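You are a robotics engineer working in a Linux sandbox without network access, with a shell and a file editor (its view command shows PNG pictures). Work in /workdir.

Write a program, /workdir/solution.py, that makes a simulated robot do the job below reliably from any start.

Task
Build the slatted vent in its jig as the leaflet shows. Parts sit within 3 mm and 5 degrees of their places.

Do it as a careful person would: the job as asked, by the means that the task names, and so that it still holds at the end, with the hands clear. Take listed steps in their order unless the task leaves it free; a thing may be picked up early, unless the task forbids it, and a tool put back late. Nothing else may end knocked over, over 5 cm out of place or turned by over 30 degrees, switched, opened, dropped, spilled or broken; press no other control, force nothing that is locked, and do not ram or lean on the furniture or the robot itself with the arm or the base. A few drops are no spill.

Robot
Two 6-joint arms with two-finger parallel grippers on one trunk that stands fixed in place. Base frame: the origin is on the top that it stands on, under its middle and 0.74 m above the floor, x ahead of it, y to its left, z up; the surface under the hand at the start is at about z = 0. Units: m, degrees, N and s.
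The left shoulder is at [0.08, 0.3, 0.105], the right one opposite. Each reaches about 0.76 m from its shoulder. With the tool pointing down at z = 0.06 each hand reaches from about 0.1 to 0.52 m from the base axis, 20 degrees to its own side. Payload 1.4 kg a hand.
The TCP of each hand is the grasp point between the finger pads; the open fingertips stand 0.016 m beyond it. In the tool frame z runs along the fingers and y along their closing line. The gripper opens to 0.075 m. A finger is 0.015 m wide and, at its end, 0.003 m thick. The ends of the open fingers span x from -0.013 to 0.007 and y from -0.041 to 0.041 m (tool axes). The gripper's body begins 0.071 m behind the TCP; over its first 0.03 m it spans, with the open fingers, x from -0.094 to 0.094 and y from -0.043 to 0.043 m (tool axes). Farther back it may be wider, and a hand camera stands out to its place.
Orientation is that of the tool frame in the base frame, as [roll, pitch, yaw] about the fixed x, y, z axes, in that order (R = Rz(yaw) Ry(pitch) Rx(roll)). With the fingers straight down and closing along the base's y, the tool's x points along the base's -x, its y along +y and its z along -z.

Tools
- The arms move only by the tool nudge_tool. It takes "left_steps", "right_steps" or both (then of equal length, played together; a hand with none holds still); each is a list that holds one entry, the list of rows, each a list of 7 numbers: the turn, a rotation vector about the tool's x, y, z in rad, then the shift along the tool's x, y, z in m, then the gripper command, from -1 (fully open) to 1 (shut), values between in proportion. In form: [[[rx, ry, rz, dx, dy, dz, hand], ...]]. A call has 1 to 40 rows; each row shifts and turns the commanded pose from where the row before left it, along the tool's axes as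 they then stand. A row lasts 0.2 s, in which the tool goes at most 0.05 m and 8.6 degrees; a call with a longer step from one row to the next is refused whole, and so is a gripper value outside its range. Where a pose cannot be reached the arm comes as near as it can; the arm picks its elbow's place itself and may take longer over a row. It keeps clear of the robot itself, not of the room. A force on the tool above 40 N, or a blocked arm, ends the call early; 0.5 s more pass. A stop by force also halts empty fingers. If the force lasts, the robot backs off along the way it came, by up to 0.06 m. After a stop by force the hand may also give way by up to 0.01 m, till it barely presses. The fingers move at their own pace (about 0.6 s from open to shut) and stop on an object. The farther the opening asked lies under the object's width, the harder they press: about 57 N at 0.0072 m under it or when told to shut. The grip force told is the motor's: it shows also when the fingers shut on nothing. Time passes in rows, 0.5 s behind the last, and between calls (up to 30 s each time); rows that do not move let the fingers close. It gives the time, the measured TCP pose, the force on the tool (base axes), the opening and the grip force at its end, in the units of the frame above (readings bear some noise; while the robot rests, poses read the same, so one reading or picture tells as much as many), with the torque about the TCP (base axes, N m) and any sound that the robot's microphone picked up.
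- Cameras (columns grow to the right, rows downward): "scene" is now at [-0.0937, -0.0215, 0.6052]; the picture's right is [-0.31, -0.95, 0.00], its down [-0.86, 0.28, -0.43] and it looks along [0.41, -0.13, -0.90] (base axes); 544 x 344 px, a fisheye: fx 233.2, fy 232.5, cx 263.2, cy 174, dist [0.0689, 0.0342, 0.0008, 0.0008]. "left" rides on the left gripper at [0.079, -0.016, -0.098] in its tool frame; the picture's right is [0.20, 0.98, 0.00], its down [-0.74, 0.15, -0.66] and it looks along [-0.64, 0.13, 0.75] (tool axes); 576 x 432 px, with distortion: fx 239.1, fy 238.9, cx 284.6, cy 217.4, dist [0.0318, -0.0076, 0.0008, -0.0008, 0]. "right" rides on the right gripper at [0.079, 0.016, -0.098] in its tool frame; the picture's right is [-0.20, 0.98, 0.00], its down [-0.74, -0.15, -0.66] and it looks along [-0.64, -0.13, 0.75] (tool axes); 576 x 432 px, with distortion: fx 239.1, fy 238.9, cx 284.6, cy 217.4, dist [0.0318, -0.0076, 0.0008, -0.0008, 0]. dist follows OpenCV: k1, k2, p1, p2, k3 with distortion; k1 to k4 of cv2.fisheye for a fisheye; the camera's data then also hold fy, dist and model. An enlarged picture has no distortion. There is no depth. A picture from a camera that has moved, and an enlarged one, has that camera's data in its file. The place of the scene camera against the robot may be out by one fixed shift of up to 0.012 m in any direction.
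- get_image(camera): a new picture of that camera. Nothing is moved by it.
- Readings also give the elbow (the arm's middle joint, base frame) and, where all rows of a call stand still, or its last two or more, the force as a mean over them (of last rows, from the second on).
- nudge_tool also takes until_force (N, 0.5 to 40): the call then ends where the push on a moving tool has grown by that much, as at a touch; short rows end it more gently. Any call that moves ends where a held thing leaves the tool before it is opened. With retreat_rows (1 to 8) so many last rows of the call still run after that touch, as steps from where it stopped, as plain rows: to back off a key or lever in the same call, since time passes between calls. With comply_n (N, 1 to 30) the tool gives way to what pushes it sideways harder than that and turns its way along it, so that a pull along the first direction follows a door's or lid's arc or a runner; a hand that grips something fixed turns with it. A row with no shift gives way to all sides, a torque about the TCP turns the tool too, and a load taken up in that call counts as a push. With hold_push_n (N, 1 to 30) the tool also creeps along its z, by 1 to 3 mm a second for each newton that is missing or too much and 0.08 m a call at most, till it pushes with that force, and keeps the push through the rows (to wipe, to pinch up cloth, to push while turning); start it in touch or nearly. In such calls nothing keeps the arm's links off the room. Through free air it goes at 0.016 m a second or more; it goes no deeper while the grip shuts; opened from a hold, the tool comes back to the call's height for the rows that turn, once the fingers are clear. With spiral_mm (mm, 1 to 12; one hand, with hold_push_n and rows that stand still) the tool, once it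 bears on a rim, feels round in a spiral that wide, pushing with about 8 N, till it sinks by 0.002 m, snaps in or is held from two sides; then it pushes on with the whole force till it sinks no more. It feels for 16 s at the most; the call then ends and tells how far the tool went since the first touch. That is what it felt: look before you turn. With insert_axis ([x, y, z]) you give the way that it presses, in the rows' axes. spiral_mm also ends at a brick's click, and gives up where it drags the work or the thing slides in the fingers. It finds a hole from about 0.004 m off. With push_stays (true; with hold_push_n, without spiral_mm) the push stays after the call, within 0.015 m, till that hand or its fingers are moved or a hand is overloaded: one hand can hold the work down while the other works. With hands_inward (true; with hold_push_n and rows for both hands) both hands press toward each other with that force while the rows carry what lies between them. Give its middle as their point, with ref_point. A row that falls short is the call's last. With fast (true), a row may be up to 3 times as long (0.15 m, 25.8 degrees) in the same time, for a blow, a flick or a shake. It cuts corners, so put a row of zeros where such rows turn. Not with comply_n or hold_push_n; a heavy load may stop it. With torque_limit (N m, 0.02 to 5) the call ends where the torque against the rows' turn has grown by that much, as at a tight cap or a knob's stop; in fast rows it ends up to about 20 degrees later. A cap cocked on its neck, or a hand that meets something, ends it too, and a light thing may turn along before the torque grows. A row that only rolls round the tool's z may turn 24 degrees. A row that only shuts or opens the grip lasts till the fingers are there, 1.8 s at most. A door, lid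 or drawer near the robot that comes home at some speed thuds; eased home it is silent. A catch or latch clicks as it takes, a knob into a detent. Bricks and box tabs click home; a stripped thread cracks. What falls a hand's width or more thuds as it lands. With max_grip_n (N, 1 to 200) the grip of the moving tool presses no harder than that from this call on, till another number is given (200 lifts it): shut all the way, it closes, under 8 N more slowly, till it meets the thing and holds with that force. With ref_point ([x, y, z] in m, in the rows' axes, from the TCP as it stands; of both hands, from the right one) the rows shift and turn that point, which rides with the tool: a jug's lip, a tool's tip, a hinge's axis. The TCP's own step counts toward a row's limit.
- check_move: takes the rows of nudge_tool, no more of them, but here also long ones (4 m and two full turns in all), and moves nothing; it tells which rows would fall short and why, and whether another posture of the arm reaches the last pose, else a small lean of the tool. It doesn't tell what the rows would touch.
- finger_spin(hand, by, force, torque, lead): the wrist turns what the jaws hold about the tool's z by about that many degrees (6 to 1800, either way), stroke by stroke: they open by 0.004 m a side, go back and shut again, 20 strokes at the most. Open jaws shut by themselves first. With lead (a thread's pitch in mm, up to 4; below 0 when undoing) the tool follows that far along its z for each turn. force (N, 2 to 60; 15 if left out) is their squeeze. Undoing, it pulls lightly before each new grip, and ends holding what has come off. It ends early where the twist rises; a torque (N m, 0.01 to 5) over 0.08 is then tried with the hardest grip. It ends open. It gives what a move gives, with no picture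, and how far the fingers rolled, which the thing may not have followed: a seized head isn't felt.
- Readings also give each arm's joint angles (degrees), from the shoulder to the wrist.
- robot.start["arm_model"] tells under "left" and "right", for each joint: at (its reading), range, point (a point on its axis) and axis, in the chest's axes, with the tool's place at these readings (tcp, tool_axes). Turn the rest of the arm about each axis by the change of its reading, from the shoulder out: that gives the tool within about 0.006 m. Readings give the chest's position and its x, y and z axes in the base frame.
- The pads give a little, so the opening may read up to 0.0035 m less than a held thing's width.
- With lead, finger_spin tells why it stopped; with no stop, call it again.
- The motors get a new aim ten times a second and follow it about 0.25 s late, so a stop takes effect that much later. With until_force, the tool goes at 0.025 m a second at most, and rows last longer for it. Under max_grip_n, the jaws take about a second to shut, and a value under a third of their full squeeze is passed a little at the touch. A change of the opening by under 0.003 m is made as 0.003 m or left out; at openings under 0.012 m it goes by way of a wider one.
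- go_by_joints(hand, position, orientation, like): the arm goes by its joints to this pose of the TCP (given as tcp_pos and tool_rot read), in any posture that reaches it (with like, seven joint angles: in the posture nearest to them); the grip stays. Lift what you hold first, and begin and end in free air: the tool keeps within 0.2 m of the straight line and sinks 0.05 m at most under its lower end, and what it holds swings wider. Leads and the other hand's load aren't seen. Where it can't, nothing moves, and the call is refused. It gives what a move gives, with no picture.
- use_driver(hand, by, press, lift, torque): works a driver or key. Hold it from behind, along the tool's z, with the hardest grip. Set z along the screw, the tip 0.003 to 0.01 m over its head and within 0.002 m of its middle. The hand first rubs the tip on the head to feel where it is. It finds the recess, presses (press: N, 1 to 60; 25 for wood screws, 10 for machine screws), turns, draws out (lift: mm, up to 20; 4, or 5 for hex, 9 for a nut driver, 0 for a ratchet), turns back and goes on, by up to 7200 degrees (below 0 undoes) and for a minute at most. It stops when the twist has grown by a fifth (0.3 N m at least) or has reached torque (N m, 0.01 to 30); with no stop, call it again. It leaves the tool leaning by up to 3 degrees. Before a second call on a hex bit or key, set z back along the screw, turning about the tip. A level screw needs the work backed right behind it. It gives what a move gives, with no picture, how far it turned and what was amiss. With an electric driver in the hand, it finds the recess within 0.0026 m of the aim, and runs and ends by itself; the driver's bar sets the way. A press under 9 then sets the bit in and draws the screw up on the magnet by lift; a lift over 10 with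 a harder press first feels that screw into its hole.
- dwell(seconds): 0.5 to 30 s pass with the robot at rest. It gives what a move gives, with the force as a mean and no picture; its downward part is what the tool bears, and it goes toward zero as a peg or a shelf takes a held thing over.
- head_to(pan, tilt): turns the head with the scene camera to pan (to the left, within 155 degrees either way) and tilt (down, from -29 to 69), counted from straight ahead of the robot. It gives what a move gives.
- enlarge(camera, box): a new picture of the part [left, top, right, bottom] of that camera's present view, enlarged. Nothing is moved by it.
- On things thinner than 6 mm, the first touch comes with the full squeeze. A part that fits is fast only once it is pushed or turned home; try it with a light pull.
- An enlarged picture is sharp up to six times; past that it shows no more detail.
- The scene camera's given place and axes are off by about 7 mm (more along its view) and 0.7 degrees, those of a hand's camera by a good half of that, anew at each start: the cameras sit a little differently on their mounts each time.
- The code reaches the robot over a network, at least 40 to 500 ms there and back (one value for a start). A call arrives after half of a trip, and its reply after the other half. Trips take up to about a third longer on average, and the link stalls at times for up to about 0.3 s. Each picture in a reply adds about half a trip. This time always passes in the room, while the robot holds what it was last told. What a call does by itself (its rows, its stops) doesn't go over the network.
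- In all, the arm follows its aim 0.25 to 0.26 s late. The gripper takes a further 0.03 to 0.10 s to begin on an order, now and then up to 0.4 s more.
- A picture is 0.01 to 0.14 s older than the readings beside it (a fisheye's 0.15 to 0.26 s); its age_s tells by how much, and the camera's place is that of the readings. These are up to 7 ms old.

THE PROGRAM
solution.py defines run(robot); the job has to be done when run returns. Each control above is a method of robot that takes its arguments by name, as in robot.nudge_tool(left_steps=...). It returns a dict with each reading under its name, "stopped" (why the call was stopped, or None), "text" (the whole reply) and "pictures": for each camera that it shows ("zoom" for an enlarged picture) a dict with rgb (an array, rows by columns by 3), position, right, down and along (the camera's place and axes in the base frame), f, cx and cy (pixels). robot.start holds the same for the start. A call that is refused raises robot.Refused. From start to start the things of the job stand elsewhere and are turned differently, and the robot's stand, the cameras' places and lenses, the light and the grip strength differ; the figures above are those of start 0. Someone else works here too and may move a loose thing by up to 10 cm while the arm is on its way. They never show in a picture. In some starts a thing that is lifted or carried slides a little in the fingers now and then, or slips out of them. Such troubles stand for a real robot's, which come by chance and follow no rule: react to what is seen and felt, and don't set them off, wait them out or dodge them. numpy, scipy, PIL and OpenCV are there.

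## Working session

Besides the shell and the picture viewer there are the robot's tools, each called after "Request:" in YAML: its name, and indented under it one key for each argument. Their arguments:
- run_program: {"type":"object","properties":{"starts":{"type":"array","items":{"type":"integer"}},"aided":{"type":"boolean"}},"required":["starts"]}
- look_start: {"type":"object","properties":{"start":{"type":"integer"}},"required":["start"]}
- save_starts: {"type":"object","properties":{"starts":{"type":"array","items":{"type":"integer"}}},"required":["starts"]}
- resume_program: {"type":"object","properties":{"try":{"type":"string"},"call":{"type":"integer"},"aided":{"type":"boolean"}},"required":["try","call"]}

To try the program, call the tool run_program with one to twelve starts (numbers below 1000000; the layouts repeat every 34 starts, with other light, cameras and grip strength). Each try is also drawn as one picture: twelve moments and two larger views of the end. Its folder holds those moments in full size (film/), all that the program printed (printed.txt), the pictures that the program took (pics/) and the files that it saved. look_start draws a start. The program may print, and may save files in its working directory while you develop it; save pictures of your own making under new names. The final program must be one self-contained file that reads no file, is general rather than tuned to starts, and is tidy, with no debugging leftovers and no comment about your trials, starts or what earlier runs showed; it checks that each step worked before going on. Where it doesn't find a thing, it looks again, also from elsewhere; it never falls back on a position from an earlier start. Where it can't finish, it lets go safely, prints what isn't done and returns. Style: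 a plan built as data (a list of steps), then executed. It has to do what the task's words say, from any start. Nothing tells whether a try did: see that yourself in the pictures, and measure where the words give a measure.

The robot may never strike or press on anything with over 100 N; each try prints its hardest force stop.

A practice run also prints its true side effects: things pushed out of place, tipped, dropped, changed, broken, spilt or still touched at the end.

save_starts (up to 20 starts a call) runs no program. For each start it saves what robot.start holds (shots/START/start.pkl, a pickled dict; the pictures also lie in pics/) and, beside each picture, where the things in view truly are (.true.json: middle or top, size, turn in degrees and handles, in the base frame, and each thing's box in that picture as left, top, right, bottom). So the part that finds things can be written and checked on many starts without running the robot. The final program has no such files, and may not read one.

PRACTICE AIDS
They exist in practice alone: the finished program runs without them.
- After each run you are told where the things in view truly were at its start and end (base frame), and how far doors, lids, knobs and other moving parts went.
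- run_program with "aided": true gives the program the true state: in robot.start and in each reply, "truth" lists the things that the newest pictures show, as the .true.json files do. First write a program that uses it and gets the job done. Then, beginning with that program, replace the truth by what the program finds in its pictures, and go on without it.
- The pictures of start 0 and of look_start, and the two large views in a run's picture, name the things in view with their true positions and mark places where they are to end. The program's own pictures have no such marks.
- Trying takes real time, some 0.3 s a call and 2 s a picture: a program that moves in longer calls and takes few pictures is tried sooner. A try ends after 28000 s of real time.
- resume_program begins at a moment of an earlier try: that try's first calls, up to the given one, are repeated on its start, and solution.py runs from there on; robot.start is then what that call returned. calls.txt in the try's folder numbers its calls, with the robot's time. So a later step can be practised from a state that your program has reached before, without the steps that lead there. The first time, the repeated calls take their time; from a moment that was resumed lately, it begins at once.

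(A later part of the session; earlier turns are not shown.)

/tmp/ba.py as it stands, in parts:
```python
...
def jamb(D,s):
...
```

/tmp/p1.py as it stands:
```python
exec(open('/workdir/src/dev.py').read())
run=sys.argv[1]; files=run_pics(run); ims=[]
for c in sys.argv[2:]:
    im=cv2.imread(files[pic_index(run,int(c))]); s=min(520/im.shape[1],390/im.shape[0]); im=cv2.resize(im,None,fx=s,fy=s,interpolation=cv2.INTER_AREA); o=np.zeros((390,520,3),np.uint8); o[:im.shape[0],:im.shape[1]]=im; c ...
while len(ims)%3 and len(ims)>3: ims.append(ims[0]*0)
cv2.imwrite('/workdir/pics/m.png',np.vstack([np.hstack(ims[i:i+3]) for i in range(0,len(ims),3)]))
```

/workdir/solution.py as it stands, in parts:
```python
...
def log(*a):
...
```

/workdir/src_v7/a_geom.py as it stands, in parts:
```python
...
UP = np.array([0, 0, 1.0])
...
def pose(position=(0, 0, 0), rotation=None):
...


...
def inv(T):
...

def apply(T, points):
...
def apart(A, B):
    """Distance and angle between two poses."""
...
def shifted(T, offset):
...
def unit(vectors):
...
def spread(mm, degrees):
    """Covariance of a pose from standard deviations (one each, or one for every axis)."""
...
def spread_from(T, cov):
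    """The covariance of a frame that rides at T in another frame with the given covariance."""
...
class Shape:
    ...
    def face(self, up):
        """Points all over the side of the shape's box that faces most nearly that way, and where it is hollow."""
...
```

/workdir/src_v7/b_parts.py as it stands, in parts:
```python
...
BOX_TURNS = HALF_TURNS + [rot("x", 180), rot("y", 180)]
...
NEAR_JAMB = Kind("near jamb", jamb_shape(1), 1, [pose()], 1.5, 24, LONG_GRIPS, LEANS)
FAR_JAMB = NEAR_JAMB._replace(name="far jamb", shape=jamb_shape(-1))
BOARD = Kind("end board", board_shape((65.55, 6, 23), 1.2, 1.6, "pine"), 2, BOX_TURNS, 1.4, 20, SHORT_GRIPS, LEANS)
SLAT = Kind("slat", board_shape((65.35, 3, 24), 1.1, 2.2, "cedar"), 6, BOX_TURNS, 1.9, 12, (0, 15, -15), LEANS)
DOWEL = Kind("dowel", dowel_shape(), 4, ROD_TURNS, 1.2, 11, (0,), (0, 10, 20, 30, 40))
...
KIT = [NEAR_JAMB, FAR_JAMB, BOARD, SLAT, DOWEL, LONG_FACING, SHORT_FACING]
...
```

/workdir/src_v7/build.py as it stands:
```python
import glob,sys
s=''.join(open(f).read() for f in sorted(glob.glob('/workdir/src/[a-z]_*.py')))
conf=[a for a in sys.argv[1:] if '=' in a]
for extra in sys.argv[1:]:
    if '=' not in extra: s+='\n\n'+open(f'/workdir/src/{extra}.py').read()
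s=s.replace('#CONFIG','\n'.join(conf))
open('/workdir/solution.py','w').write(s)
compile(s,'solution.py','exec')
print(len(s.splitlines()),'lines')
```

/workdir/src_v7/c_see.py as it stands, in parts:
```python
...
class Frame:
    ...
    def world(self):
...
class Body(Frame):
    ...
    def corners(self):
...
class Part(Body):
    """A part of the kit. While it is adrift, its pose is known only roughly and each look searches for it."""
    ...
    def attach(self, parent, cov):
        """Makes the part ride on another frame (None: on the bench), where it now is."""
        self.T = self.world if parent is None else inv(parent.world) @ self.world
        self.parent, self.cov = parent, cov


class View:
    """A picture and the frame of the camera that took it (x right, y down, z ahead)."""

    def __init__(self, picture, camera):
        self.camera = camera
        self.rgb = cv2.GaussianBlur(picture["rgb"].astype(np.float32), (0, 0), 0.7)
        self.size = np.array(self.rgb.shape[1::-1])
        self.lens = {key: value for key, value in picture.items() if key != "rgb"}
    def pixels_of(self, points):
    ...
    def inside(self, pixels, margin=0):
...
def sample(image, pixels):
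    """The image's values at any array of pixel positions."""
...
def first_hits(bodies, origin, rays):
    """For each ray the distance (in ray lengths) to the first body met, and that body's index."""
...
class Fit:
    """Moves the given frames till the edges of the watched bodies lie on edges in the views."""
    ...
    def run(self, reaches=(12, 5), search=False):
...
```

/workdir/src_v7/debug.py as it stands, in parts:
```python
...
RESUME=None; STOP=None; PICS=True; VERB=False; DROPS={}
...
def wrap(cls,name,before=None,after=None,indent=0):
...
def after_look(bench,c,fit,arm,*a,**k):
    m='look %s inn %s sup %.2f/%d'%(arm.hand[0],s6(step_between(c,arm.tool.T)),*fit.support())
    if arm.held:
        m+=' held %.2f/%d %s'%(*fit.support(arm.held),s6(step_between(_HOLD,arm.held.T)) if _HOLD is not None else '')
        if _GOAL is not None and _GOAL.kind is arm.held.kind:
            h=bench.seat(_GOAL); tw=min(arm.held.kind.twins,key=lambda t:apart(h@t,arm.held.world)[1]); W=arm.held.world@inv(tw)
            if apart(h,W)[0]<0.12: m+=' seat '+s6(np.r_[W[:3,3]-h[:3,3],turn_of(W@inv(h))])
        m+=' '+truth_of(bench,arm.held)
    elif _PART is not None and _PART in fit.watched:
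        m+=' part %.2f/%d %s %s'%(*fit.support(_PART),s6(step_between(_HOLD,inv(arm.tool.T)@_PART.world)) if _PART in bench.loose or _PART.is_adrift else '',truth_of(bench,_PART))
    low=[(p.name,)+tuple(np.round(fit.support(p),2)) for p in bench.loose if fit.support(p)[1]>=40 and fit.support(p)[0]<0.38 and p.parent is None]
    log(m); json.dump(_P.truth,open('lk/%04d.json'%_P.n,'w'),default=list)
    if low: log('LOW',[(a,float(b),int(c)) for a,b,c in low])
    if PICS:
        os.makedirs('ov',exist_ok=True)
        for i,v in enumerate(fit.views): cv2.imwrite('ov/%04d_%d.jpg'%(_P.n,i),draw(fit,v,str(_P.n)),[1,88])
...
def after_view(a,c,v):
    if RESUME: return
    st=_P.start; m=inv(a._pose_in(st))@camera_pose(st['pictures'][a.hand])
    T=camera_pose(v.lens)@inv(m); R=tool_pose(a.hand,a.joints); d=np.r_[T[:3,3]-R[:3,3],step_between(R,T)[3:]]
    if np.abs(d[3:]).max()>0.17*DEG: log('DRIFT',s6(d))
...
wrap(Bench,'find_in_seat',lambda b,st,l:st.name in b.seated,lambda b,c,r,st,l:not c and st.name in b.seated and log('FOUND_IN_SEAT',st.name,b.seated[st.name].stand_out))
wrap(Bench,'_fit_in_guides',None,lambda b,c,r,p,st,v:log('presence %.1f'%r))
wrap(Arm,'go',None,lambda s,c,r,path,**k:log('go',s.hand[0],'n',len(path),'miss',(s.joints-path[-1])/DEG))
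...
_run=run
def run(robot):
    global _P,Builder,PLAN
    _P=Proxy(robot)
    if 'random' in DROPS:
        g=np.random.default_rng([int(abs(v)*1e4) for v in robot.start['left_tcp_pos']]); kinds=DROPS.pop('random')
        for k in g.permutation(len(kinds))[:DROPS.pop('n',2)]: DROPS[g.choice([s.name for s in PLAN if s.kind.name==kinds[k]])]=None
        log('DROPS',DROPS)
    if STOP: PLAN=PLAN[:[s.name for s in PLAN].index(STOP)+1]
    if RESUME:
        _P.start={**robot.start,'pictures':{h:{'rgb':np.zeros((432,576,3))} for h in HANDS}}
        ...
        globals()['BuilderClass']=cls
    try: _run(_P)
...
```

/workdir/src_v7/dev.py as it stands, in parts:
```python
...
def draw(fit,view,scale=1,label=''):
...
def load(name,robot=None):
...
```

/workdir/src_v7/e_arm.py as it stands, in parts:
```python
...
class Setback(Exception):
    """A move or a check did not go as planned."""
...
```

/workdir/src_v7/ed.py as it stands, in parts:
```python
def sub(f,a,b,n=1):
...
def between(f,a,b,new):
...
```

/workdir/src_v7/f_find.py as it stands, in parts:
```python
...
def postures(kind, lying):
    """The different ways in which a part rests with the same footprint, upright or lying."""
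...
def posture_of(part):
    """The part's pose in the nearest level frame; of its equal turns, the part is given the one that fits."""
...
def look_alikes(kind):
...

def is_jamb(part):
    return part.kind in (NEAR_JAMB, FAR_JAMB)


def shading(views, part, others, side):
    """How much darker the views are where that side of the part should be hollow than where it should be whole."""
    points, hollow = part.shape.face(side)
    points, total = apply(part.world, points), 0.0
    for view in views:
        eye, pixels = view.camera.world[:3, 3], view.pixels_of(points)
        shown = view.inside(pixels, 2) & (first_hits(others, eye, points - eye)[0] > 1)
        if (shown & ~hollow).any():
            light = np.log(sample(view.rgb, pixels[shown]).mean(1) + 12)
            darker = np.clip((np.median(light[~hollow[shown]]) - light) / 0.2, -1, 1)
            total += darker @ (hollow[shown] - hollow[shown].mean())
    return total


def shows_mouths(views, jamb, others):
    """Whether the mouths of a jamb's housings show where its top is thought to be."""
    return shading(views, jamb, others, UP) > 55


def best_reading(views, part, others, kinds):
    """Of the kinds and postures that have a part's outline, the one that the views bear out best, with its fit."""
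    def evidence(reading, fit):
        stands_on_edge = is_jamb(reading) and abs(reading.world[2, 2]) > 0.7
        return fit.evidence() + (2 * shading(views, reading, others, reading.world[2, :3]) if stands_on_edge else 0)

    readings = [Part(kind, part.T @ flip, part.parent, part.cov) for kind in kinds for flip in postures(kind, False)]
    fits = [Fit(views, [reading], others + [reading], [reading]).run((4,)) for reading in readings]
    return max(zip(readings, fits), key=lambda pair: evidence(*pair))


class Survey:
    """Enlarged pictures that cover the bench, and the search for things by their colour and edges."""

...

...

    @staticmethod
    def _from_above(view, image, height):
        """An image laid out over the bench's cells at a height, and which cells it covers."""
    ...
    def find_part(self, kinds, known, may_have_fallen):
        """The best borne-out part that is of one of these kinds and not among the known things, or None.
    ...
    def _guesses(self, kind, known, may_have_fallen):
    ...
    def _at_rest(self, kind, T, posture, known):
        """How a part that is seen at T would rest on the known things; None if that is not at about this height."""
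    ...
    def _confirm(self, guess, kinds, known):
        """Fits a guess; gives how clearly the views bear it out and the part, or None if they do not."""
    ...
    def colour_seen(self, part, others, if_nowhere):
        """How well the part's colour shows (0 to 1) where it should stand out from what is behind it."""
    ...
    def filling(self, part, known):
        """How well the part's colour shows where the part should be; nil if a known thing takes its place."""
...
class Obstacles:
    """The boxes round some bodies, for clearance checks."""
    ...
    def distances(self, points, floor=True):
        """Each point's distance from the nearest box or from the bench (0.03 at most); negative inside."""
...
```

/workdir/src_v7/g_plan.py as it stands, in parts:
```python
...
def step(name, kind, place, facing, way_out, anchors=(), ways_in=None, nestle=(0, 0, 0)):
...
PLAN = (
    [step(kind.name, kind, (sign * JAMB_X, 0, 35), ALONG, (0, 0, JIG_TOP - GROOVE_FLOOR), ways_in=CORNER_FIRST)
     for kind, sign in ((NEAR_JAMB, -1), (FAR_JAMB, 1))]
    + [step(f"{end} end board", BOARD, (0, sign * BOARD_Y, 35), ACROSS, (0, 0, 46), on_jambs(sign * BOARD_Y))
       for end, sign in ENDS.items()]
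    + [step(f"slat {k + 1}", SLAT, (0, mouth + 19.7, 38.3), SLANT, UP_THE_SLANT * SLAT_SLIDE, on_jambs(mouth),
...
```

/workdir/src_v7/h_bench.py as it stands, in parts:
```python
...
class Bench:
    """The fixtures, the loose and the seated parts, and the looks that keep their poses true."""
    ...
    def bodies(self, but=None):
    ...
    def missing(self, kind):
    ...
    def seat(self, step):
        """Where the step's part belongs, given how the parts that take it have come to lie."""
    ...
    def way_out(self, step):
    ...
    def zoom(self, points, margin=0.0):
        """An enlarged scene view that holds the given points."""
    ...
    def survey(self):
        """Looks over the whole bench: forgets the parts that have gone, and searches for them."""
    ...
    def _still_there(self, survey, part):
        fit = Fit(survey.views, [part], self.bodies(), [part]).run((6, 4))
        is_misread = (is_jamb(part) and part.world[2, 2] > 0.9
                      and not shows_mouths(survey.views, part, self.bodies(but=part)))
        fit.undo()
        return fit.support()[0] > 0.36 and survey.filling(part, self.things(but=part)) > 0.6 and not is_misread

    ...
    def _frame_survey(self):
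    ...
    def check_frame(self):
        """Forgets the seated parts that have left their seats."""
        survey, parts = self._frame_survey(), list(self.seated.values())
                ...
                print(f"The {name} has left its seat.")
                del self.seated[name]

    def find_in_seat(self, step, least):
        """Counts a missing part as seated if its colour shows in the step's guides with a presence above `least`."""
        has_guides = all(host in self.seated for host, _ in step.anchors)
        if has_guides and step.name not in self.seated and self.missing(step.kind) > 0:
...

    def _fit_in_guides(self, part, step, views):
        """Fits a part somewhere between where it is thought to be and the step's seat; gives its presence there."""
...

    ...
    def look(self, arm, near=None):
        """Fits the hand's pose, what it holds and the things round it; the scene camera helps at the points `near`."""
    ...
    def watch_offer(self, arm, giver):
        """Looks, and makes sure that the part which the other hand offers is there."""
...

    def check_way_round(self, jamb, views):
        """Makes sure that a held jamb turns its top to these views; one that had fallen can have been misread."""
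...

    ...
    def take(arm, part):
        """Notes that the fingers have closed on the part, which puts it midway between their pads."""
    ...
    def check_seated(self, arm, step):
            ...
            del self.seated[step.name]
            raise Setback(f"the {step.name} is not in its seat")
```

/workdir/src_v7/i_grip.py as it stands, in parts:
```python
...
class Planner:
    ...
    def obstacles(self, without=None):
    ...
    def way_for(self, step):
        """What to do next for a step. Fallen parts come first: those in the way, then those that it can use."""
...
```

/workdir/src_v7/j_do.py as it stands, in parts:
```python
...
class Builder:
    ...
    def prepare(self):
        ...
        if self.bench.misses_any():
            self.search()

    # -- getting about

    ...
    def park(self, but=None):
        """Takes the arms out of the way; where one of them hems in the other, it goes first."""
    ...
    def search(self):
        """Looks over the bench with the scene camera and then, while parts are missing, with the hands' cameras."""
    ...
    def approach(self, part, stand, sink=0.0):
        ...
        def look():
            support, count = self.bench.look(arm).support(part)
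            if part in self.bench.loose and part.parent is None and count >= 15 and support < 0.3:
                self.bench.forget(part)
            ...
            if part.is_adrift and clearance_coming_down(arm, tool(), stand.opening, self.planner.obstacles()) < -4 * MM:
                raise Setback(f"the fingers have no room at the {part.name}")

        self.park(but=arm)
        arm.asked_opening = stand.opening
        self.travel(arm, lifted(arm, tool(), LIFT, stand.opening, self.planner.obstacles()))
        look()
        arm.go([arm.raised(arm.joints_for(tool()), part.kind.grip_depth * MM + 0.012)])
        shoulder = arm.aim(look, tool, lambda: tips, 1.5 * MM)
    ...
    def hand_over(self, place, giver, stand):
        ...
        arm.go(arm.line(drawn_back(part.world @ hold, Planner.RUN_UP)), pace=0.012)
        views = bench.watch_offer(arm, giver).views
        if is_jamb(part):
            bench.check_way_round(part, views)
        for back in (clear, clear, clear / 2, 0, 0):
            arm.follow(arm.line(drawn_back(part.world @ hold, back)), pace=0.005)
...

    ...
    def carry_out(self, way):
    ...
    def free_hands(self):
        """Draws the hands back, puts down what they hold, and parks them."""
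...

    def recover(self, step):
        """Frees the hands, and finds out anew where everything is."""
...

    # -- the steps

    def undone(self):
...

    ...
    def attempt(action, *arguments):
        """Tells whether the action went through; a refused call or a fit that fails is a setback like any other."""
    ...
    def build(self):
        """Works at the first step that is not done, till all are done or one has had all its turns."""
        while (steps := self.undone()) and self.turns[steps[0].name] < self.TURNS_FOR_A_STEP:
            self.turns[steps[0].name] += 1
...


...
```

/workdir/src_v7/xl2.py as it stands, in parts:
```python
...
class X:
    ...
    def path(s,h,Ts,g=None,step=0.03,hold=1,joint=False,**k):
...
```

```bash
cd /workdir && cat src/ed.py && python3 - <<'E'
exec(open('/workdir/src/ed.py').read())
s=open('/workdir/src/f_find.py').read()
a=s.index('def is_jamb(part):'); b=s.index('class Survey:')
new='''def is_jamb(part):
    return part.kind in (NEAR_JAMB, FAR_JAMB)


def shading(views, jamb, others, due=0.0):
    """How well light and dark in the views follow the hollows in a jamb's top or bottom, whichever they see.

    Hollows that show with less than the share `due` of the full contrast count against it.
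    """
    total = 0.0
    for view in views:
        eye = view.camera.world[:3, 3]
        facing = unit(apply(inv(jamb.world), eye))[2]
        points, hollow = jamb.shape.face(UP * facing)
        strips, points = np.unique(points[:, 1], return_inverse=True)[1], apply(jamb.world, points)
        pixels = view.pixels_of(points)
        shown = view.inside(pixels, 2) & (first_hits(others, eye, points - eye)[0] > 1)
        if abs(facing) > 0.3 and (shown & ~hollow).any():
            light, hollow, strips = np.log(sample(view.rgb, pixels[shown]).mean(1) + 12), hollow[shown], strips[shown]
            darker = np.clip((np.median(light[~hollow]) - light) / 0.2, -1, 1)
            pattern = hollow - np.bincount(strips, hollow)[strips] / np.bincount(strips)[strips]
            total += pattern @ (darker - due * pattern)
    return total


def best_reading(views, part, others, kinds):
    """Of the kinds and postures that have a part's outline, the one that the views bear out best, with its fit."""
    def evidence(reading, fit):
        return fit.evidence() + (2 * shading(views, reading, others) if is_jamb(reading) else 0)

    readings = [Part(kind, part.T @ flip, part.parent, part.cov) for kind in kinds for flip in postures(kind, False)]
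    fits = [Fit(views, [reading], others + [reading], [reading]).run((4,)) for reading in readings]
    return max(zip(readings, fits), key=lambda pair: evidence(*pair))


'''
open('/workdir/src/f_find.py','w').write(s[:a]+new+s[b:])

sub('h_bench.py','''        is_misread = (is_jamb(part) and part.world[2, 2] > 0.9
                      and not shows_mouths(survey.views, part, self.bodies(but=part)))
''','')
sub('h_bench.py',' > 0.6 and not is_misread',' > 0.6')
s=open('/workdir/src/h_bench.py').read()
a=s.index('    def check_way_round('); b=s.index('    @staticmethod\n    def take(')
new='''    def check_reading(self, part, views):
        """Makes sure that a jamb is the one it was taken for, and that way round; else takes it for what it is."""
        def is_unchanged(kind, flip):
            return kind is part.kind and flip is BOX_TURNS[0]

        def evidence(kind, flip):
            reading = Part(kind, part.T @ flip, part.parent, spread((5, 1, 1), (1, 0.7, 0.7)))
            Fit(views, [reading], others + [reading], [reading]).run((12, 5), search=True)
            return (Fit(views, [reading], others + [reading], [reading]).run((4,)).evidence()
                    + 1.5 * shading(views, reading, others, due=0.33)
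                    + 15 * (kind is part.kind) + 35 * is_unchanged(kind, flip))

        if not is_jamb(part):
            return
        others = self.bodies(but=part)
        kinds = [kind for kind in look_alikes(part.kind) if self.seated.get(kind.name, part) is part]
        kind, flip = max(itertools.product(kinds, BOX_TURNS), key=lambda reading: evidence(*reading))
        if not is_unchanged(kind, flip):
            self.loose = [other for other in self.loose if other is part or other.kind is not kind]
            if self.seated.pop(part.name, None):
                self.loose.append(part)
            part.reread(kind, flip)
            raise Setback(f"the {part.name} had been misread")

'''
open('/workdir/src/h_bench.py','w').write(s[:a]+new+s[b:])
sub('h_bench.py','''            raise Setback(f"the {step.name} is not in its seat")''','''            raise Setback(f"the {step.name} is not in its seat")
        self.check_reading(part, views)''')
sub('h_bench.py','''        """Forgets the seated parts that have left their seats."""''','''        """Forgets the seated parts that have left their seats; tells whether all are still there."""''')
sub('h_bench.py','''                del self.seated[name]

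    def find_in_seat''','''                del self.seated[name]
        return len(self.seated) == len(parts)

    def find_in_seat''')
sub('c_see.py','''        self.parent, self.cov = parent, cov


class View''','''        self.parent, self.cov = parent, cov

    def reread(self, kind, flip):
        """Takes the part for one of this kind that lies flipped in the same place."""
        self.kind, self.name, self.shape, self.is_adrift = kind, kind.name, kind.shape, True
        self.T, self.cov = self.T @ flip, spread_from(flip, self.cov) + spread(1.5, 1)
        self.grips, self.presses = [grip @ flip for grip in self.grips], 0


class View''')
sub('j_do.py','''        views = bench.watch_offer(arm, giver).views
        if is_jamb(part):
            bench.check_way_round(part, views)
''','''        bench.check_reading(part, bench.watch_offer(arm, giver).views)
''')
sub('j_do.py','''            support, count = self.bench.look(arm).support(part)
''','''            fit = self.bench.look(arm)
            support, count = fit.support(part)
''')
sub('j_do.py','''                raise Setback(f"the fingers have no room at the {part.name}")

''','''                raise Setback(f"the fingers have no room at the {part.name}")
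            return fit

''')
sub('j_do.py','''stand.opening, self.planner.obstacles()))
        look()
''','''stand.opening, self.planner.obstacles()))
        self.bench.check_reading(part, look().views)
''')
s=open('/workdir/src/j_do.py').read()
a=s.index('    def recover(self, step):'); b=s.index('    # -- the steps')
new='''    def take_stock(self, step):
        """Finds out anew where everything is. Fallen parts are sought first, as they may hide seated ones."""
        self.park()
        self.bench.find_in_seat(step, Bench.CLEARLY_THERE)
        self.search()
        if not self.bench.check_frame():
            self.search()
        self.bench.find_in_seat(step, Bench.CLEARLY_ABSENT / 2)

    def recover(self, step):
        self.free_hands()
        self.take_stock(step)

'''
open('/workdir/src/j_do.py','w').write(s[:a]+new+s[b:])
sub('j_do.py','''            self.search()
        self.carry_out(self.planner.way_for(step))
''','''            self.take_stock(step)
        if self.undone()[:1] == [step]:
            self.carry_out(self.planner.way_for(step))
''')
E
grep -n "def advance" -A16 src/j_do.py
```

```text
def sub(f,a,b,n=1):
    f='/workdir/src/'+f; s=open(f).read(); assert s.count(a)>=1,(f,a); open(f,'w').write(s.replace(a,b) if n==0 else s.replace(a,b,n))
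def between(f,a,b,new):
    f='/workdir/src/'+f; s=open(f).read(); i=s.index(a); j=s.index(b,i) if b else len(s); open(f,'w').write(s[:i]+new+s[j:])
365:    def advance(self, step):
366-        """Brings a part to the step's seat, or nearer to it."""
367-        bench, part = self.bench, self.bench.seated.get(step.name)
368-        if part and part.presses >= 3:
369-            bench.loose.append(bench.seated.pop(step.name))
370-            part.presses, part.is_adrift = 0, True
371-        if bench.has_changed or bench.missing(step.kind) > 0:
372-            self.take_stock(step)
373-        if self.undone()[:1] == [step]:
374-            self.carry_out(self.planner.way_for(step))
375-        if not self.undone():
376-            self.park()
377-            bench.check_frame()
378-
379-    @staticmethod
380-    def attempt(action, *arguments):
381-        """Tells whether the action went through; a refused call or a fit that fails is a setback like any other."""
```

```bash
cd /workdir && python3 - <<'E'
exec(open('/workdir/src/ed.py').read())
sub('j_do.py','''        if self.undone()[:1] == [step]:
            self.carry_out(self.planner.way_for(step))
        if not self.undone():''','''        if self.next_step() is step:
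            self.carry_out(self.planner.way_for(step))
        if not self.next_step():''')
sub('j_do.py','''    def advance(self, step):''','''    def next_step(self):
        return next(iter(self.undone()), None)

    def advance(self, step):''')
between('j_do.py','        while (steps := self.undone())','\n\ndef run(robot)','''        while (step := self.next_step()) and self.turns[step.name] < self.TURNS_FOR_A_STEP:
            self.turns[step.name] += 1
            if not self.attempt(self.advance, step):
                any(self.attempt(self.recover, step) for _ in range(3))
''')
between('h_bench.py','        has_guides = all(','    def _fit_in_guides','''        if step.name in self.seated or self.missing(step.kind) <= 0 or not self._is_ready_for(step):
            return
        part = Part(step.kind, shifted(self.seat(step), self.way_out(step) * 0.8))
        if (self._fit_in_guides(part, step, [self.zoom(part.corners(), 0.04)]) > least
                and self._frame_survey().colour_seen(part, self.bodies(), 1) > 0.6):
            self.seated[step.name] = part

    def _is_ready_for(self, step):
        """Whether the parts that take the step's part are there, and no other part has its place."""
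        return (all(host in self.seated for host, _ in step.anchors)
                and Obstacles(self.loose).distances(self.seat(step)[None, :3, 3], floor=False)[0] > 0)

''')
sub('debug.py','''    if RESUME:
        _P.start=''','''    global RESUME
    if isinstance(RESUME,dict): RESUME=RESUME[min(RESUME,key=lambda c:abs(c-robot.start['clock']))]
    if RESUME:
        _P.start=''')
sub('debug.py','''    global _P,Builder,PLAN
''','''    global _P,Builder,PLAN,RESUME
''')
sub('debug.py','''    global RESUME
''','')
sub('debug.py',"wrap(Bench,'_fit_in_guides'","wrap(Part,'reread',lambda p,k,f:log('REREAD',p.name,'as',k.name,np.diag(f)[:3].round()))\nwrap(Bench,'_fit_in_guides'")
sub('debug.py',"if _GOAL is not None and _GOAL.kind is arm.held.kind:","if _GOAL is not None and _GOAL.kind is arm.held.kind and all(h in bench.seated for h,_ in _GOAL.anchors):")
E
python3 src/build.py && python3 /tmp/un.py; awk 'length>120 {print FILENAME": "FNR}' src/[a-j]_*.py
cat > /tmp/j5.py <<'E'
# the real check on all cached looks
exec(open('/workdir/src/dev.py').read())
n=0
for f in sorted(glob.glob('/tmp/jc/*.pkl'))[int(sys.argv[1])::2]:
    b,part,views=load(f); n+=1
    for v in views: v.rgb=v.rgb.astype(np.float32)
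    k,T=part.kind,part.T.copy()
    try: b.check_reading(part,views)
    except Setback as e: print(os.path.basename(f),k.name,'->',part.name,np.diag(inv(T)@part.T)[:3].round(),flush=True)
print(n,'looks')
E
(python3 /tmp/j5.py 0 > /tmp/a0 & python3 /tmp/j5.py 1 > /tmp/a1; wait); sort /tmp/a0 /tmp/a1
```

```text
2495 lines
156 looks
156 looks
offer_025_start30_230.pkl near jamb -> near jamb [ 1. -1. -1.]
offer_028_start55_120.pkl near jamb -> near jamb [-1.  1. -1.]
offer_028_start55_450.pkl near jamb -> near jamb [ 1. -1. -1.]
offer_029_start38_230.pkl far jamb -> far jamb [-1.  1. -1.]
offer_029_start50_109.pkl far jamb -> far jamb [-1.  1. -1.]
offer_029_start50_1271.pkl near jamb -> near jamb [ 1. -1. -1.]
offer_029_start50_1307.pkl near jamb -> near jamb [-1. -1.  1.]
offer_029_start50_1343.pkl near jamb -> near jamb [ 1. -1. -1.]
offer_029_start50_1378.pkl near jamb -> near jamb [-1. -1.  1.]
offer_029_start50_1467.pkl near jamb -> near jamb [ 1. -1. -1.]
offer_029_start50_1530.pkl near jamb -> near jamb [ 1. -1. -1.]
offer_029_start50_1592.pkl near jamb -> near jamb [ 1. -1. -1.]
offer_029_start50_1640.pkl near jamb -> near jamb [ 1. -1. -1.]
offer_029_start50_1689.pkl near jamb -> near jamb [ 1. -1. -1.]
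offer_029_start50_1738.pkl near jamb -> near jamb [ 1. -1. -1.]
offer_029_start50_1801.pkl near jamb -> near jamb [ 1. -1. -1.]
offer_029_start50_1994.pkl near jamb -> near jamb [ 1. -1. -1.]
offer_029_start50_2046.pkl near jamb -> near jamb [ 1. -1. -1.]
offer_029_start50_2083.pkl near jamb -> near jamb [-1. -1.  1.]
pick_028_start55_276.pkl near jamb -> near jamb [ 1. -1. -1.]
pick_028_start55_356.pkl near jamb -> near jamb [-1. -1.  1.]
pick_028_start59_214.pkl far jamb -> far jamb [ 1. -1. -1.]
pick_028_start59_227.pkl far jamb -> far jamb [ 1. -1. -1.]
pick_029_start50_1224.pkl near jamb -> near jamb [ 1. -1. -1.]
pick_029_start50_60.pkl near jamb -> far jamb [-1. -1.  1.]
pick_029_start58_136.pkl far jamb -> far jamb [ 1. -1. -1.]
pick_029_start58_148.pkl far jamb -> far jamb [ 1. -1. -1.]
pick_029_start58_162.pkl far jamb -> far jamb [ 1. -1. -1.]
seated_029_start38_363.pkl far jamb -> far jamb [-1.  1. -1.]
seated_029_start38_384.pkl far jamb -> far jamb [-1.  1. -1.]
seated_029_start38_398.pkl far jamb -> far jamb [-1.  1. -1.]
seated_029_start38_411.pkl far jamb -> far jamb [-1.  1. -1.]
seated_029_start50_92.pkl near jamb -> far jamb [-1. -1.  1.]
```

```bash
cd /workdir && python3 - <<'E'
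import json
for run,c in (('029_start58',136),('029_start58',148),('029_start58',162),('028_start59',214),('028_start59',227)):
    for t in json.load(open(f'runs/{run}/lk/{c:04d}.json')):
        if t['name']=='far jamb': print(run,c,{k:v for k,v in t.items() if k not in('box',)})
E
sed -n '/ 124 .*SETBACK/,/ 200 /p' runs/029_start58/log.txt | grep -v " go \|lower\|settle" | cut -c1-220 | head -40; python3 /tmp/p1.py 029_start58 134 136 148 162
```

```text
029_start58 136 {'name': 'far jamb', 'centre': [0.315, 0.479, 0.009], 'size': [0.29, 0.018, 0.046], 'yaw': -9.0, 'tilt': 90, 'foot_top_z': [0.0, 0.018]}
029_start58 148 {'name': 'far jamb', 'centre': [0.315, 0.479, 0.009], 'size': [0.29, 0.018, 0.046], 'yaw': -9.0, 'tilt': 90, 'foot_top_z': [0.0, 0.018]}
029_start58 162 {'name': 'far jamb', 'centre': [0.315, 0.479, 0.009], 'size': [0.29, 0.018, 0.046], 'yaw': -9.0, 'tilt': 90, 'foot_top_z': [0.0, 0.018]}
028_start59 214 {'name': 'far jamb', 'centre': [0.429, 0.011, 0.022], 'size': [0.29, 0.018, 0.046], 'yaw': -98.0, 'tilt': 107, 'foot_top_z': [0.0, 0.043]}
028_start59 227 {'name': 'far jamb', 'centre': [0.429, 0.011, 0.022], 'size': [0.29, 0.018, 0.046], 'yaw': -98.0, 'tilt': 107, 'foot_top_z': [0.0, 0.043]}
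 124   255  SETBACK injected drop
 124   255 RECOVER
 126   258  opening 10.0 -> 9.9 F[ 0. -0.  0.]
 127   259  opening 16.0 -> 16.1 F[ 0.  0. -1.]
 130   265  presence -122.1
 130   265  SEARCH
 134   265   SURVEY missing {} jig [307.73  -8.7 ] []
 134   265 planned in 12s
 134   265 PICK far jamb at [300. 461.  23.] up [0. 0. 1.] left cost 0.0 z [-0.  0. -1.] tip [ 0.  0. -1.] tilt 0 open 38 short 0
 136   283  look l inn [ -1.6  -2.4  -3.1| 0.05 -1.01  0.05] sup 0.53/426 part 0.30/188 [  1.7  -4.2 -77.6| 0.15 -0.55 -0.31] est-true [-17.7  -8.6  14. ] y-9.0 t90
 136   283  LOW [('far jamb', 0.3, 188)]
 136   283  SETBACK the far jamb is not where it was
 136   283 RECOVER
 138   286  opening 38.0 -> 38.0 F[ 2.  1. -0.]
 139   288  opening 16.0 -> 16.1 F[ 0.  0. -0.]
 142   294  presence -122.1
 142   294  SEARCH
 146   294   SURVEY missing {} jig [307.73  -8.7 ] []
 146   294 planned in 13s
 146   294 PICK far jamb at [271. 466.  23.] up [-0.  0.  1.] left cost 0.5 z [ 0.17 -0.   -0.98] tip [ 0.  0. -0.] tilt 0 open 38 short 0
 148   312  look l inn [ -3.0  -1.0   0.5| 0.48 -1.13  0.01] sup 0.57/442 part 0.34/195 [  0.6  -3.9 -72.9|-0.73 -0.89 -0.22] est-true [-44.4  -5.5  14. ] y-9.0 t90
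 148   312  LOW [('far jamb', 0.34, 195)]
 150   315  look l inn [  0.2  -1.1   0.6| 0.36 -0.13 -0.13] sup 0.47/439 part 0.24/215 [ 10.5   5.4 -33.7| 4.42 -5.86 -0.27] est-true [-45.3  -5.3  14. ] y-9.0 t90
 150   315  LOW [('far jamb', 0.24, 215)]
 150   315  SETBACK the far jamb is not where it was
 150   315 RECOVER
 152   318  opening 38.0 -> 38.0 F[2. 1. 1.]
 153   320  opening 16.0 -> 16.1 F[-0.  1.  0.]
 156   326  presence -121.7
 156   326  SEARCH
 160   326   SURVEY missing {} jig [307.73  -8.7 ] []
 160   326 PICK far jamb at [205. 477.  23.] up [-0.  0.  1.] left cost 1.2 z [ 0.  0. -1.] tip [ 0.  0. -1.] tilt 0 open 38 short 0
 162   338  look l inn [  1.4   5.5   1.6|-1.05  0.51 -0.15] sup 0.41/254 part 0.13/142 [ -1.0 -10.8 -71.1|-1.47  0.19  0.02] est-true [-111.3    6.1   14. ] y-9.0 t90
 162   338  LOW [('far jamb', 0.13, 142)]
 162   338  SETBACK the far jamb is not where it was
 162   338 RECOVER
 164   341  opening 38.0 -> 38.0 F[1. 2. 1.]
 165   342  opening 16.0 -> 16.1 F[ 0. -0.  0.]
 168   346  presence -122.4
 168   346  SEARCH
```

View /workdir/pics/m.png

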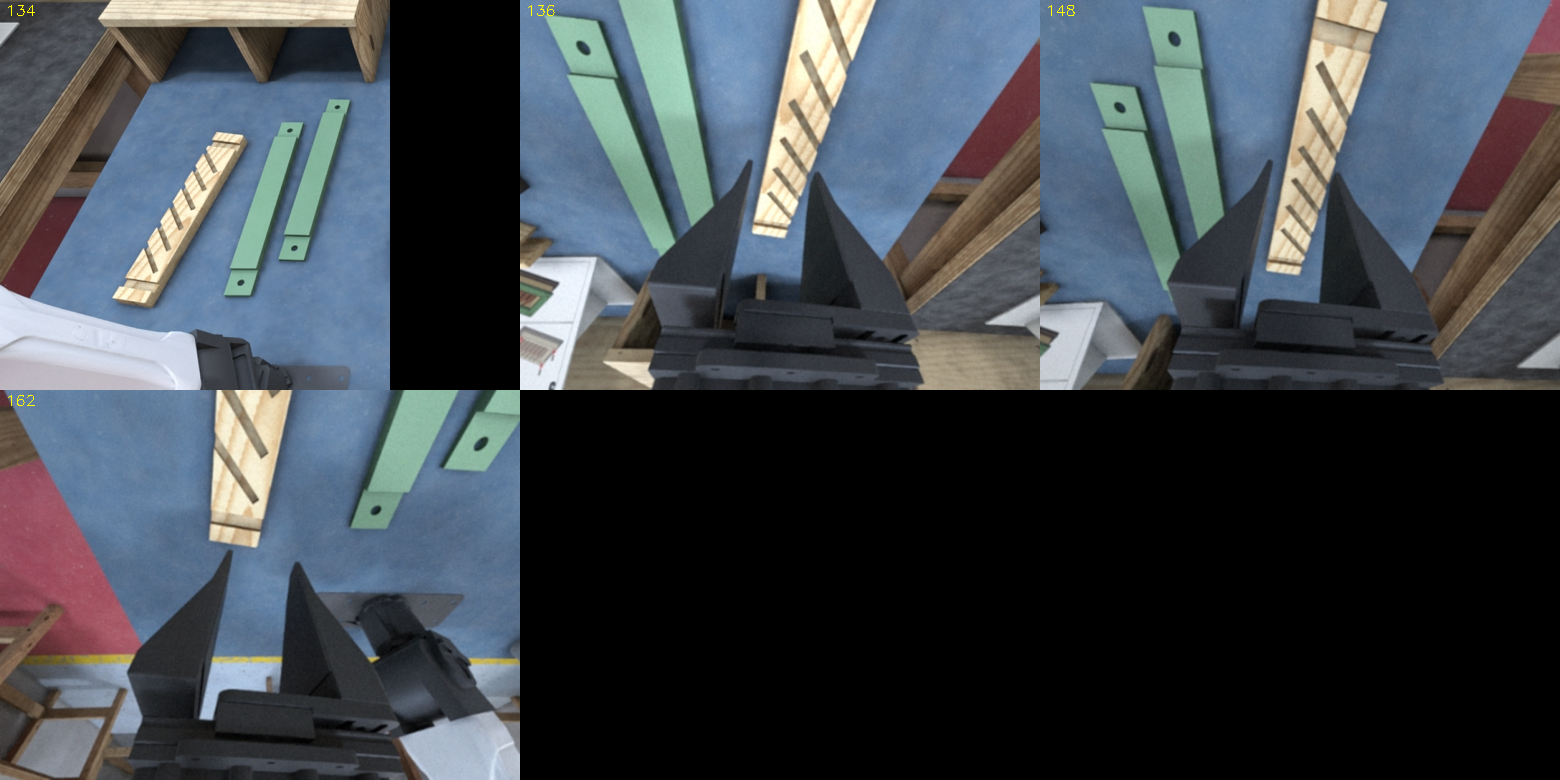

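```bash
cd /workdir && cat > /tmp/j6.py <<'E'
exec(open('/workdir/src/dev.py').read())
B,views=load(sys.argv[1]); kinds=[k for k in KIT if k.name in sys.argv[2:]]
B.loose=[p for p in B.loose if p.kind not in kinds]
S=Survey(views,[],B.jig); known=B.bodies()
for g in S._guesses(kinds[0],known,True):
    T0=g.T.copy(); r=S._confirm(g,kinds,known)
    f=Fit(views,[g],known+[g],[]).run((4,))
    m='guess %s up %s adrift %d -> %s sup %.2f/%d'%((T0[:3,3]*1e3).round(),T0[2,:3].round(1),g.is_adrift,(g.T[:3,3]*1e3).round(),*f.support())
    if r:
        p=r[1]; f=Fit(views,[p],known+[p],[]).run((4,))
        m+=' => score %.2f %s %s up %s sup %.2f/%d fill %.2f sh %.0f/%.0f'%(r[0],p.name,(p.T[:3,3]*1e3).round(),p.T[2,:3].round(1),*f.support(),S.filling(p,known),shading(views,p,known),shading(views,p,known,0.33))
    print(m,flush=True)
E
python3 /tmp/j6.py runs/029_start58/survey_134.pkl "far jamb"
```

```text
guess [295. 460.  23.] up [0. 0. 1.] adrift 0 -> [299. 461.  23.] sup 0.52/221 => score 3.47 far jamb [300. 461.  23.] up [0. 0. 1.] sup 0.51/223 fill 1.03 sh 66/15
guess [267. 463.  23.] up [0. 0. 1.] adrift 0 -> [269. 466.  23.] sup 0.50/199 => score 3.05 far jamb [270. 466.  23.] up [0. 0. 1.] sup 0.51/201 fill 1.02 sh 58/11
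guess [217. 470.  23.] up [0. 0. 1.] adrift 0 -> [220. 474.  23.] sup 0.46/159
guess [267. 467.  23.] up [0. 0. 1.] adrift 0 -> [271. 466.  23.] sup 0.50/201 => score 3.07 far jamb [271. 466.  23.] up [-0.  0.  1.] sup 0.50/202 fill 1.02 sh 54/8
guess [205. 481.  23.] up [0. 0. 1.] adrift 0 -> [204. 477.  23.] sup 0.49/148 => score 2.42 far jamb [204. 477.  23.] up [-0.  0.  1.] sup 0.49/148 fill 1.02 sh 28/-6
guess [330. 452.  23.] up [0. 0. 1.] adrift 0 -> [336. 455.  23.] sup 0.44/266
guess [318. 471.   9.] up [0. 1. 0.] adrift 1 -> [321. 475.   4.] sup 0.69/171
guess [299. 475.   9.] up [0. 1. 0.] adrift 1 -> [303. 478.   4.] sup 0.62/158
guess [317. 469.   9.] up [0. 1. 0.] adrift 1 -> [321. 473.   5.] sup 0.68/174
```

```bash
cd /workdir && cat > /tmp/j7.py <<'E'
exec(open('/workdir/src/dev.py').read())
B,views=load(sys.argv[1]); kinds=[k for k in KIT if k.name in sys.argv[2:]]
B.loose=[p for p in B.loose if p.kind not in kinds]
S=Survey(views,[],B.jig); known=B.bodies()
g=[g for g in S._guesses(kinds[0],known,True) if g.is_adrift][0]
print(g.T); Fit(views,[g],known+[g],[g]).run((14,5),search=True); print(g.T*[1,1,1,1e3])
for flip in postures(g.kind,False):
    r=Part(g.kind,g.T@flip,None,g.cov); f=Fit(views,[r],known+[r],[r]).run((4,)); print(r.T[2,:3].round(2),r.T[:3,3]*1e3,f.support(),f.evidence(),shading(views,r,known))
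p,f=best_reading(views,g,known,kinds); po=posture_of(p); rest=S._at_rest(p.kind,p.T,po,known); print(rest,apart(rest,p.T),S.filling(p,known))
ims=[draw(f,v) for v in views if any(e.view is v for e in f.edges)]; cv2.imwrite('pics/m.png',ims[-1])
E
python3 /tmp/j7.py runs/029_start58/survey_134.pkl "far jamb"
```

```text
[[-0.98 -0.    0.17  0.32]
 [ 0.17 -0.    0.98  0.47]
 [ 0.    1.    0.    0.01]
 [ 0.    0.    0.    1.  ]]
[[  -0.99   -0.01    0.16  320.54]
 [   0.16   -0.03    0.99  474.97]
 [  -0.      1.      0.03    3.8 ]
 [   0.      0.      0.   1000.  ]]
[-0.01  1.    0.04] [323.77 478.26  -0.43] (0.7037061371465201, 171) 69.03374945205493 -4.1195037432309585
[ 0.01 -1.    0.03] [320.39 475.52   3.01] (0.7002867444114433, 430) 172.12330009692064 -11.706251249107634
[ 0.   -1.   -0.04] [322.76 476.23   1.73] (0.47341771467127697, 449) 77.86455388740336 0.9598716999595261
[ 0.01  1.   -0.04] [323.73 478.2   -0.37] (0.5888234752413208, 241) 69.60645753315832 -1.60351613448293
[[ 0.99  0.    0.16  0.32]
 [-0.16  0.    0.99  0.47]
 [ 0.   -1.    0.    0.01]
 [ 0.    0.    0.    1.  ]] (np.float64(0.008524117106733816), np.float64(0.03277149874891779)) 0
```

View /workdir/pics/m.png

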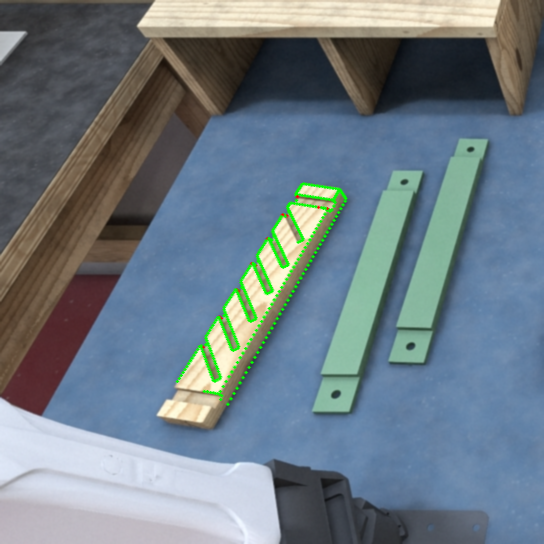

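```bash
cd /workdir && cat > /tmp/j8.py <<'E'
# re-finds the dropped part in the first survey after each drop; compares with the truth of the next looks
exec(open('/workdir/src/dev.py').read())
import re
def cases():
    for f in sorted(glob.glob('/workdir/runs/02[89]*/log.txt')):
        run=f.split('/')[-2]; L=open(f).read().splitlines(); name=None; armed=False
        for l in L:
            if ' PICK ' in l and not armed: name=l.split('PICK ')[1].split(' at ')[0]
            if 'INJECT' in l: armed=True
            if armed and 'SURVEY' in l: armed=False; yield run,int(l.split()[0]),name
for run,c,name in list(cases())[int(sys.argv[1])::2]:
    B,views=load(f'runs/{run}/survey_{c}.pkl'); kind=[k for k in KIT if k.name==name][0]
    y0=min((.05,0,-.05,-.1),key=lambda y:abs(y-B.jig.T[1,3])); TT=pose((.312,y0,0))@inv(B.jig.T)
    kinds=look_alikes(kind); gone=[p for p in B.loose if p.kind in kinds and p.parent is None]
    B.loose=[p for p in B.loose if p not in gone]; S=Survey(views,[],B.jig); found=[]
    while p:=S.find_part([k for k in kinds if B.missing(k)>0],B.bodies(),True): B.loose.append(p); found.append(p)
    js=sorted(f for f in glob.glob(f'runs/{run}/lk/*.json') if int(f[-9:-5])>c)[:1]
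    truth=[t for f in js for t in json.load(open(f)) if any(k.name in t['name'] for k in kinds)]
    out=[]
    for p in found:
        w=(TT@p.world); t=min(truth,key=lambda t:np.linalg.norm(t['centre']-w[:3,3]),default=None)
        if t is None or np.linalg.norm(t['centre']-w[:3,3])>0.06: out.append('?'); continue
        tilt=np.degrees(np.arccos(w[2,2])); dt=min(abs(tilt-t['tilt']),abs(180-tilt-t['tilt']) if kind in(SLAT,BOARD,DOWEL) else 999)
        e=np.linalg.norm(t['centre']-w[:3,3])*1e3
        out.append('%.0fmm/%.0fdeg%s%s'%(e,dt,'' if p.name in t['name'] else ' KIND',' BAD' if e>7 or dt>20 else ''))
    print(run,c,name,'missing',sum(B.missing(k) for k in kinds),out,flush=True)
E
(python3 /tmp/j8.py 0 > /tmp/a0 & python3 /tmp/j8.py 1 > /tmp/a1; wait); sort /tmp/a0 /tmp/a1 > /tmp/fall_before.txt; cat /tmp/fall_before.txt
```

```text
028_start54 57 near jamb missing 0 ['1mm/0deg', '1mm/0deg']
028_start54 612 long facing missing 0 ['1mm/0deg', '1mm/0deg']
028_start55 1266 short facing missing 0 ['1mm/0deg']
028_start55 58 near jamb missing 0 ['1mm/0deg', '3mm/77deg BAD']
028_start56 169 end board missing 1 []
028_start56 358 slat missing 0 ['2mm/3deg']
028_start57 109 far jamb missing 0 ['48mm/87deg BAD']
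028_start57 465 slat missing 0 ['1mm/0deg']
028_start58 100 far jamb missing 0 ['1mm/0deg']
028_start59 141 far jamb missing 0 ['0mm/0deg']
028_start59 542 slat missing 0 ['2mm/3deg']
028_start60 854 short facing missing 0 ['1mm/0deg', '2mm/2deg']
028_start60 90 far jamb missing 0 ['1mm/1deg']
028_start61 149 end board missing 0 ['0mm/0deg', '1mm/0deg']
028_start61 604 long facing missing 0 ['0mm/0deg', '1mm/0deg']
028_start62 133 far jamb missing 0 ['0mm/0deg']
028_start62 318 slat missing 0 ['3mm/1deg']
028_start63 215 end board missing 0 ['10mm/1deg BAD']
028_start63 58 near jamb missing 0 ['1mm/0deg', '1mm/0deg']
028_start64 236 slat missing 0 []
028_start64 666 short facing missing 0 ['0mm/0deg', '8mm/7deg BAD']
028_start65 584 long facing missing 0 ['0mm/0deg']
028_start65 679 short facing missing 0 ['1mm/0deg', '1mm/0deg']
029_start34 630 long facing missing 0 ['1mm/0deg', '0mm/0deg']
029_start34 758 short facing missing 0 ['1mm/7deg']
029_start36 668 long facing missing 0 ['1mm/0deg']
029_start36 90 far jamb missing 0 ['1mm/0deg']
029_start38 111 far jamb missing 1 ['5mm/2deg KIND']
029_start41 751 short facing missing 0 ['1mm/0deg', '4mm/0deg']
029_start41 91 far jamb missing 0 ['1mm/0deg']
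029_start43 56 near jamb missing 0 ['1mm/0deg', '1mm/0deg']
029_start43 629 long facing missing 0 ['1mm/0deg']
029_start45 128 far jamb missing 0 ['1mm/1deg']
029_start45 826 short facing missing 0 ['1mm/0deg']
029_start47 62 near jamb missing 0 ['1mm/0deg', '1mm/0deg']
029_start47 697 long facing missing 0 ['0mm/0deg']
029_start50 58 near jamb missing 0 ['1mm/0deg KIND', '1mm/0deg KIND']
029_start52 60 near jamb missing 0 ['1mm/0deg', '1mm/0deg']
029_start52 729 short facing missing 0 ['1mm/1deg']
029_start55 150 far jamb missing 0 ['1mm/0deg']
029_start55 58 near jamb missing 0 ['1mm/0deg', '2mm/0deg']
029_start58 134 far jamb missing 0 ['23mm/90deg BAD']
029_start58 60 near jamb missing 0 ['0mm/0deg', '1mm/0deg']
029_start64 56 near jamb missing 0 ['1mm/0deg', '0mm/0deg']
029_start64 685 short facing missing 0 ['20mm/7deg BAD']
```

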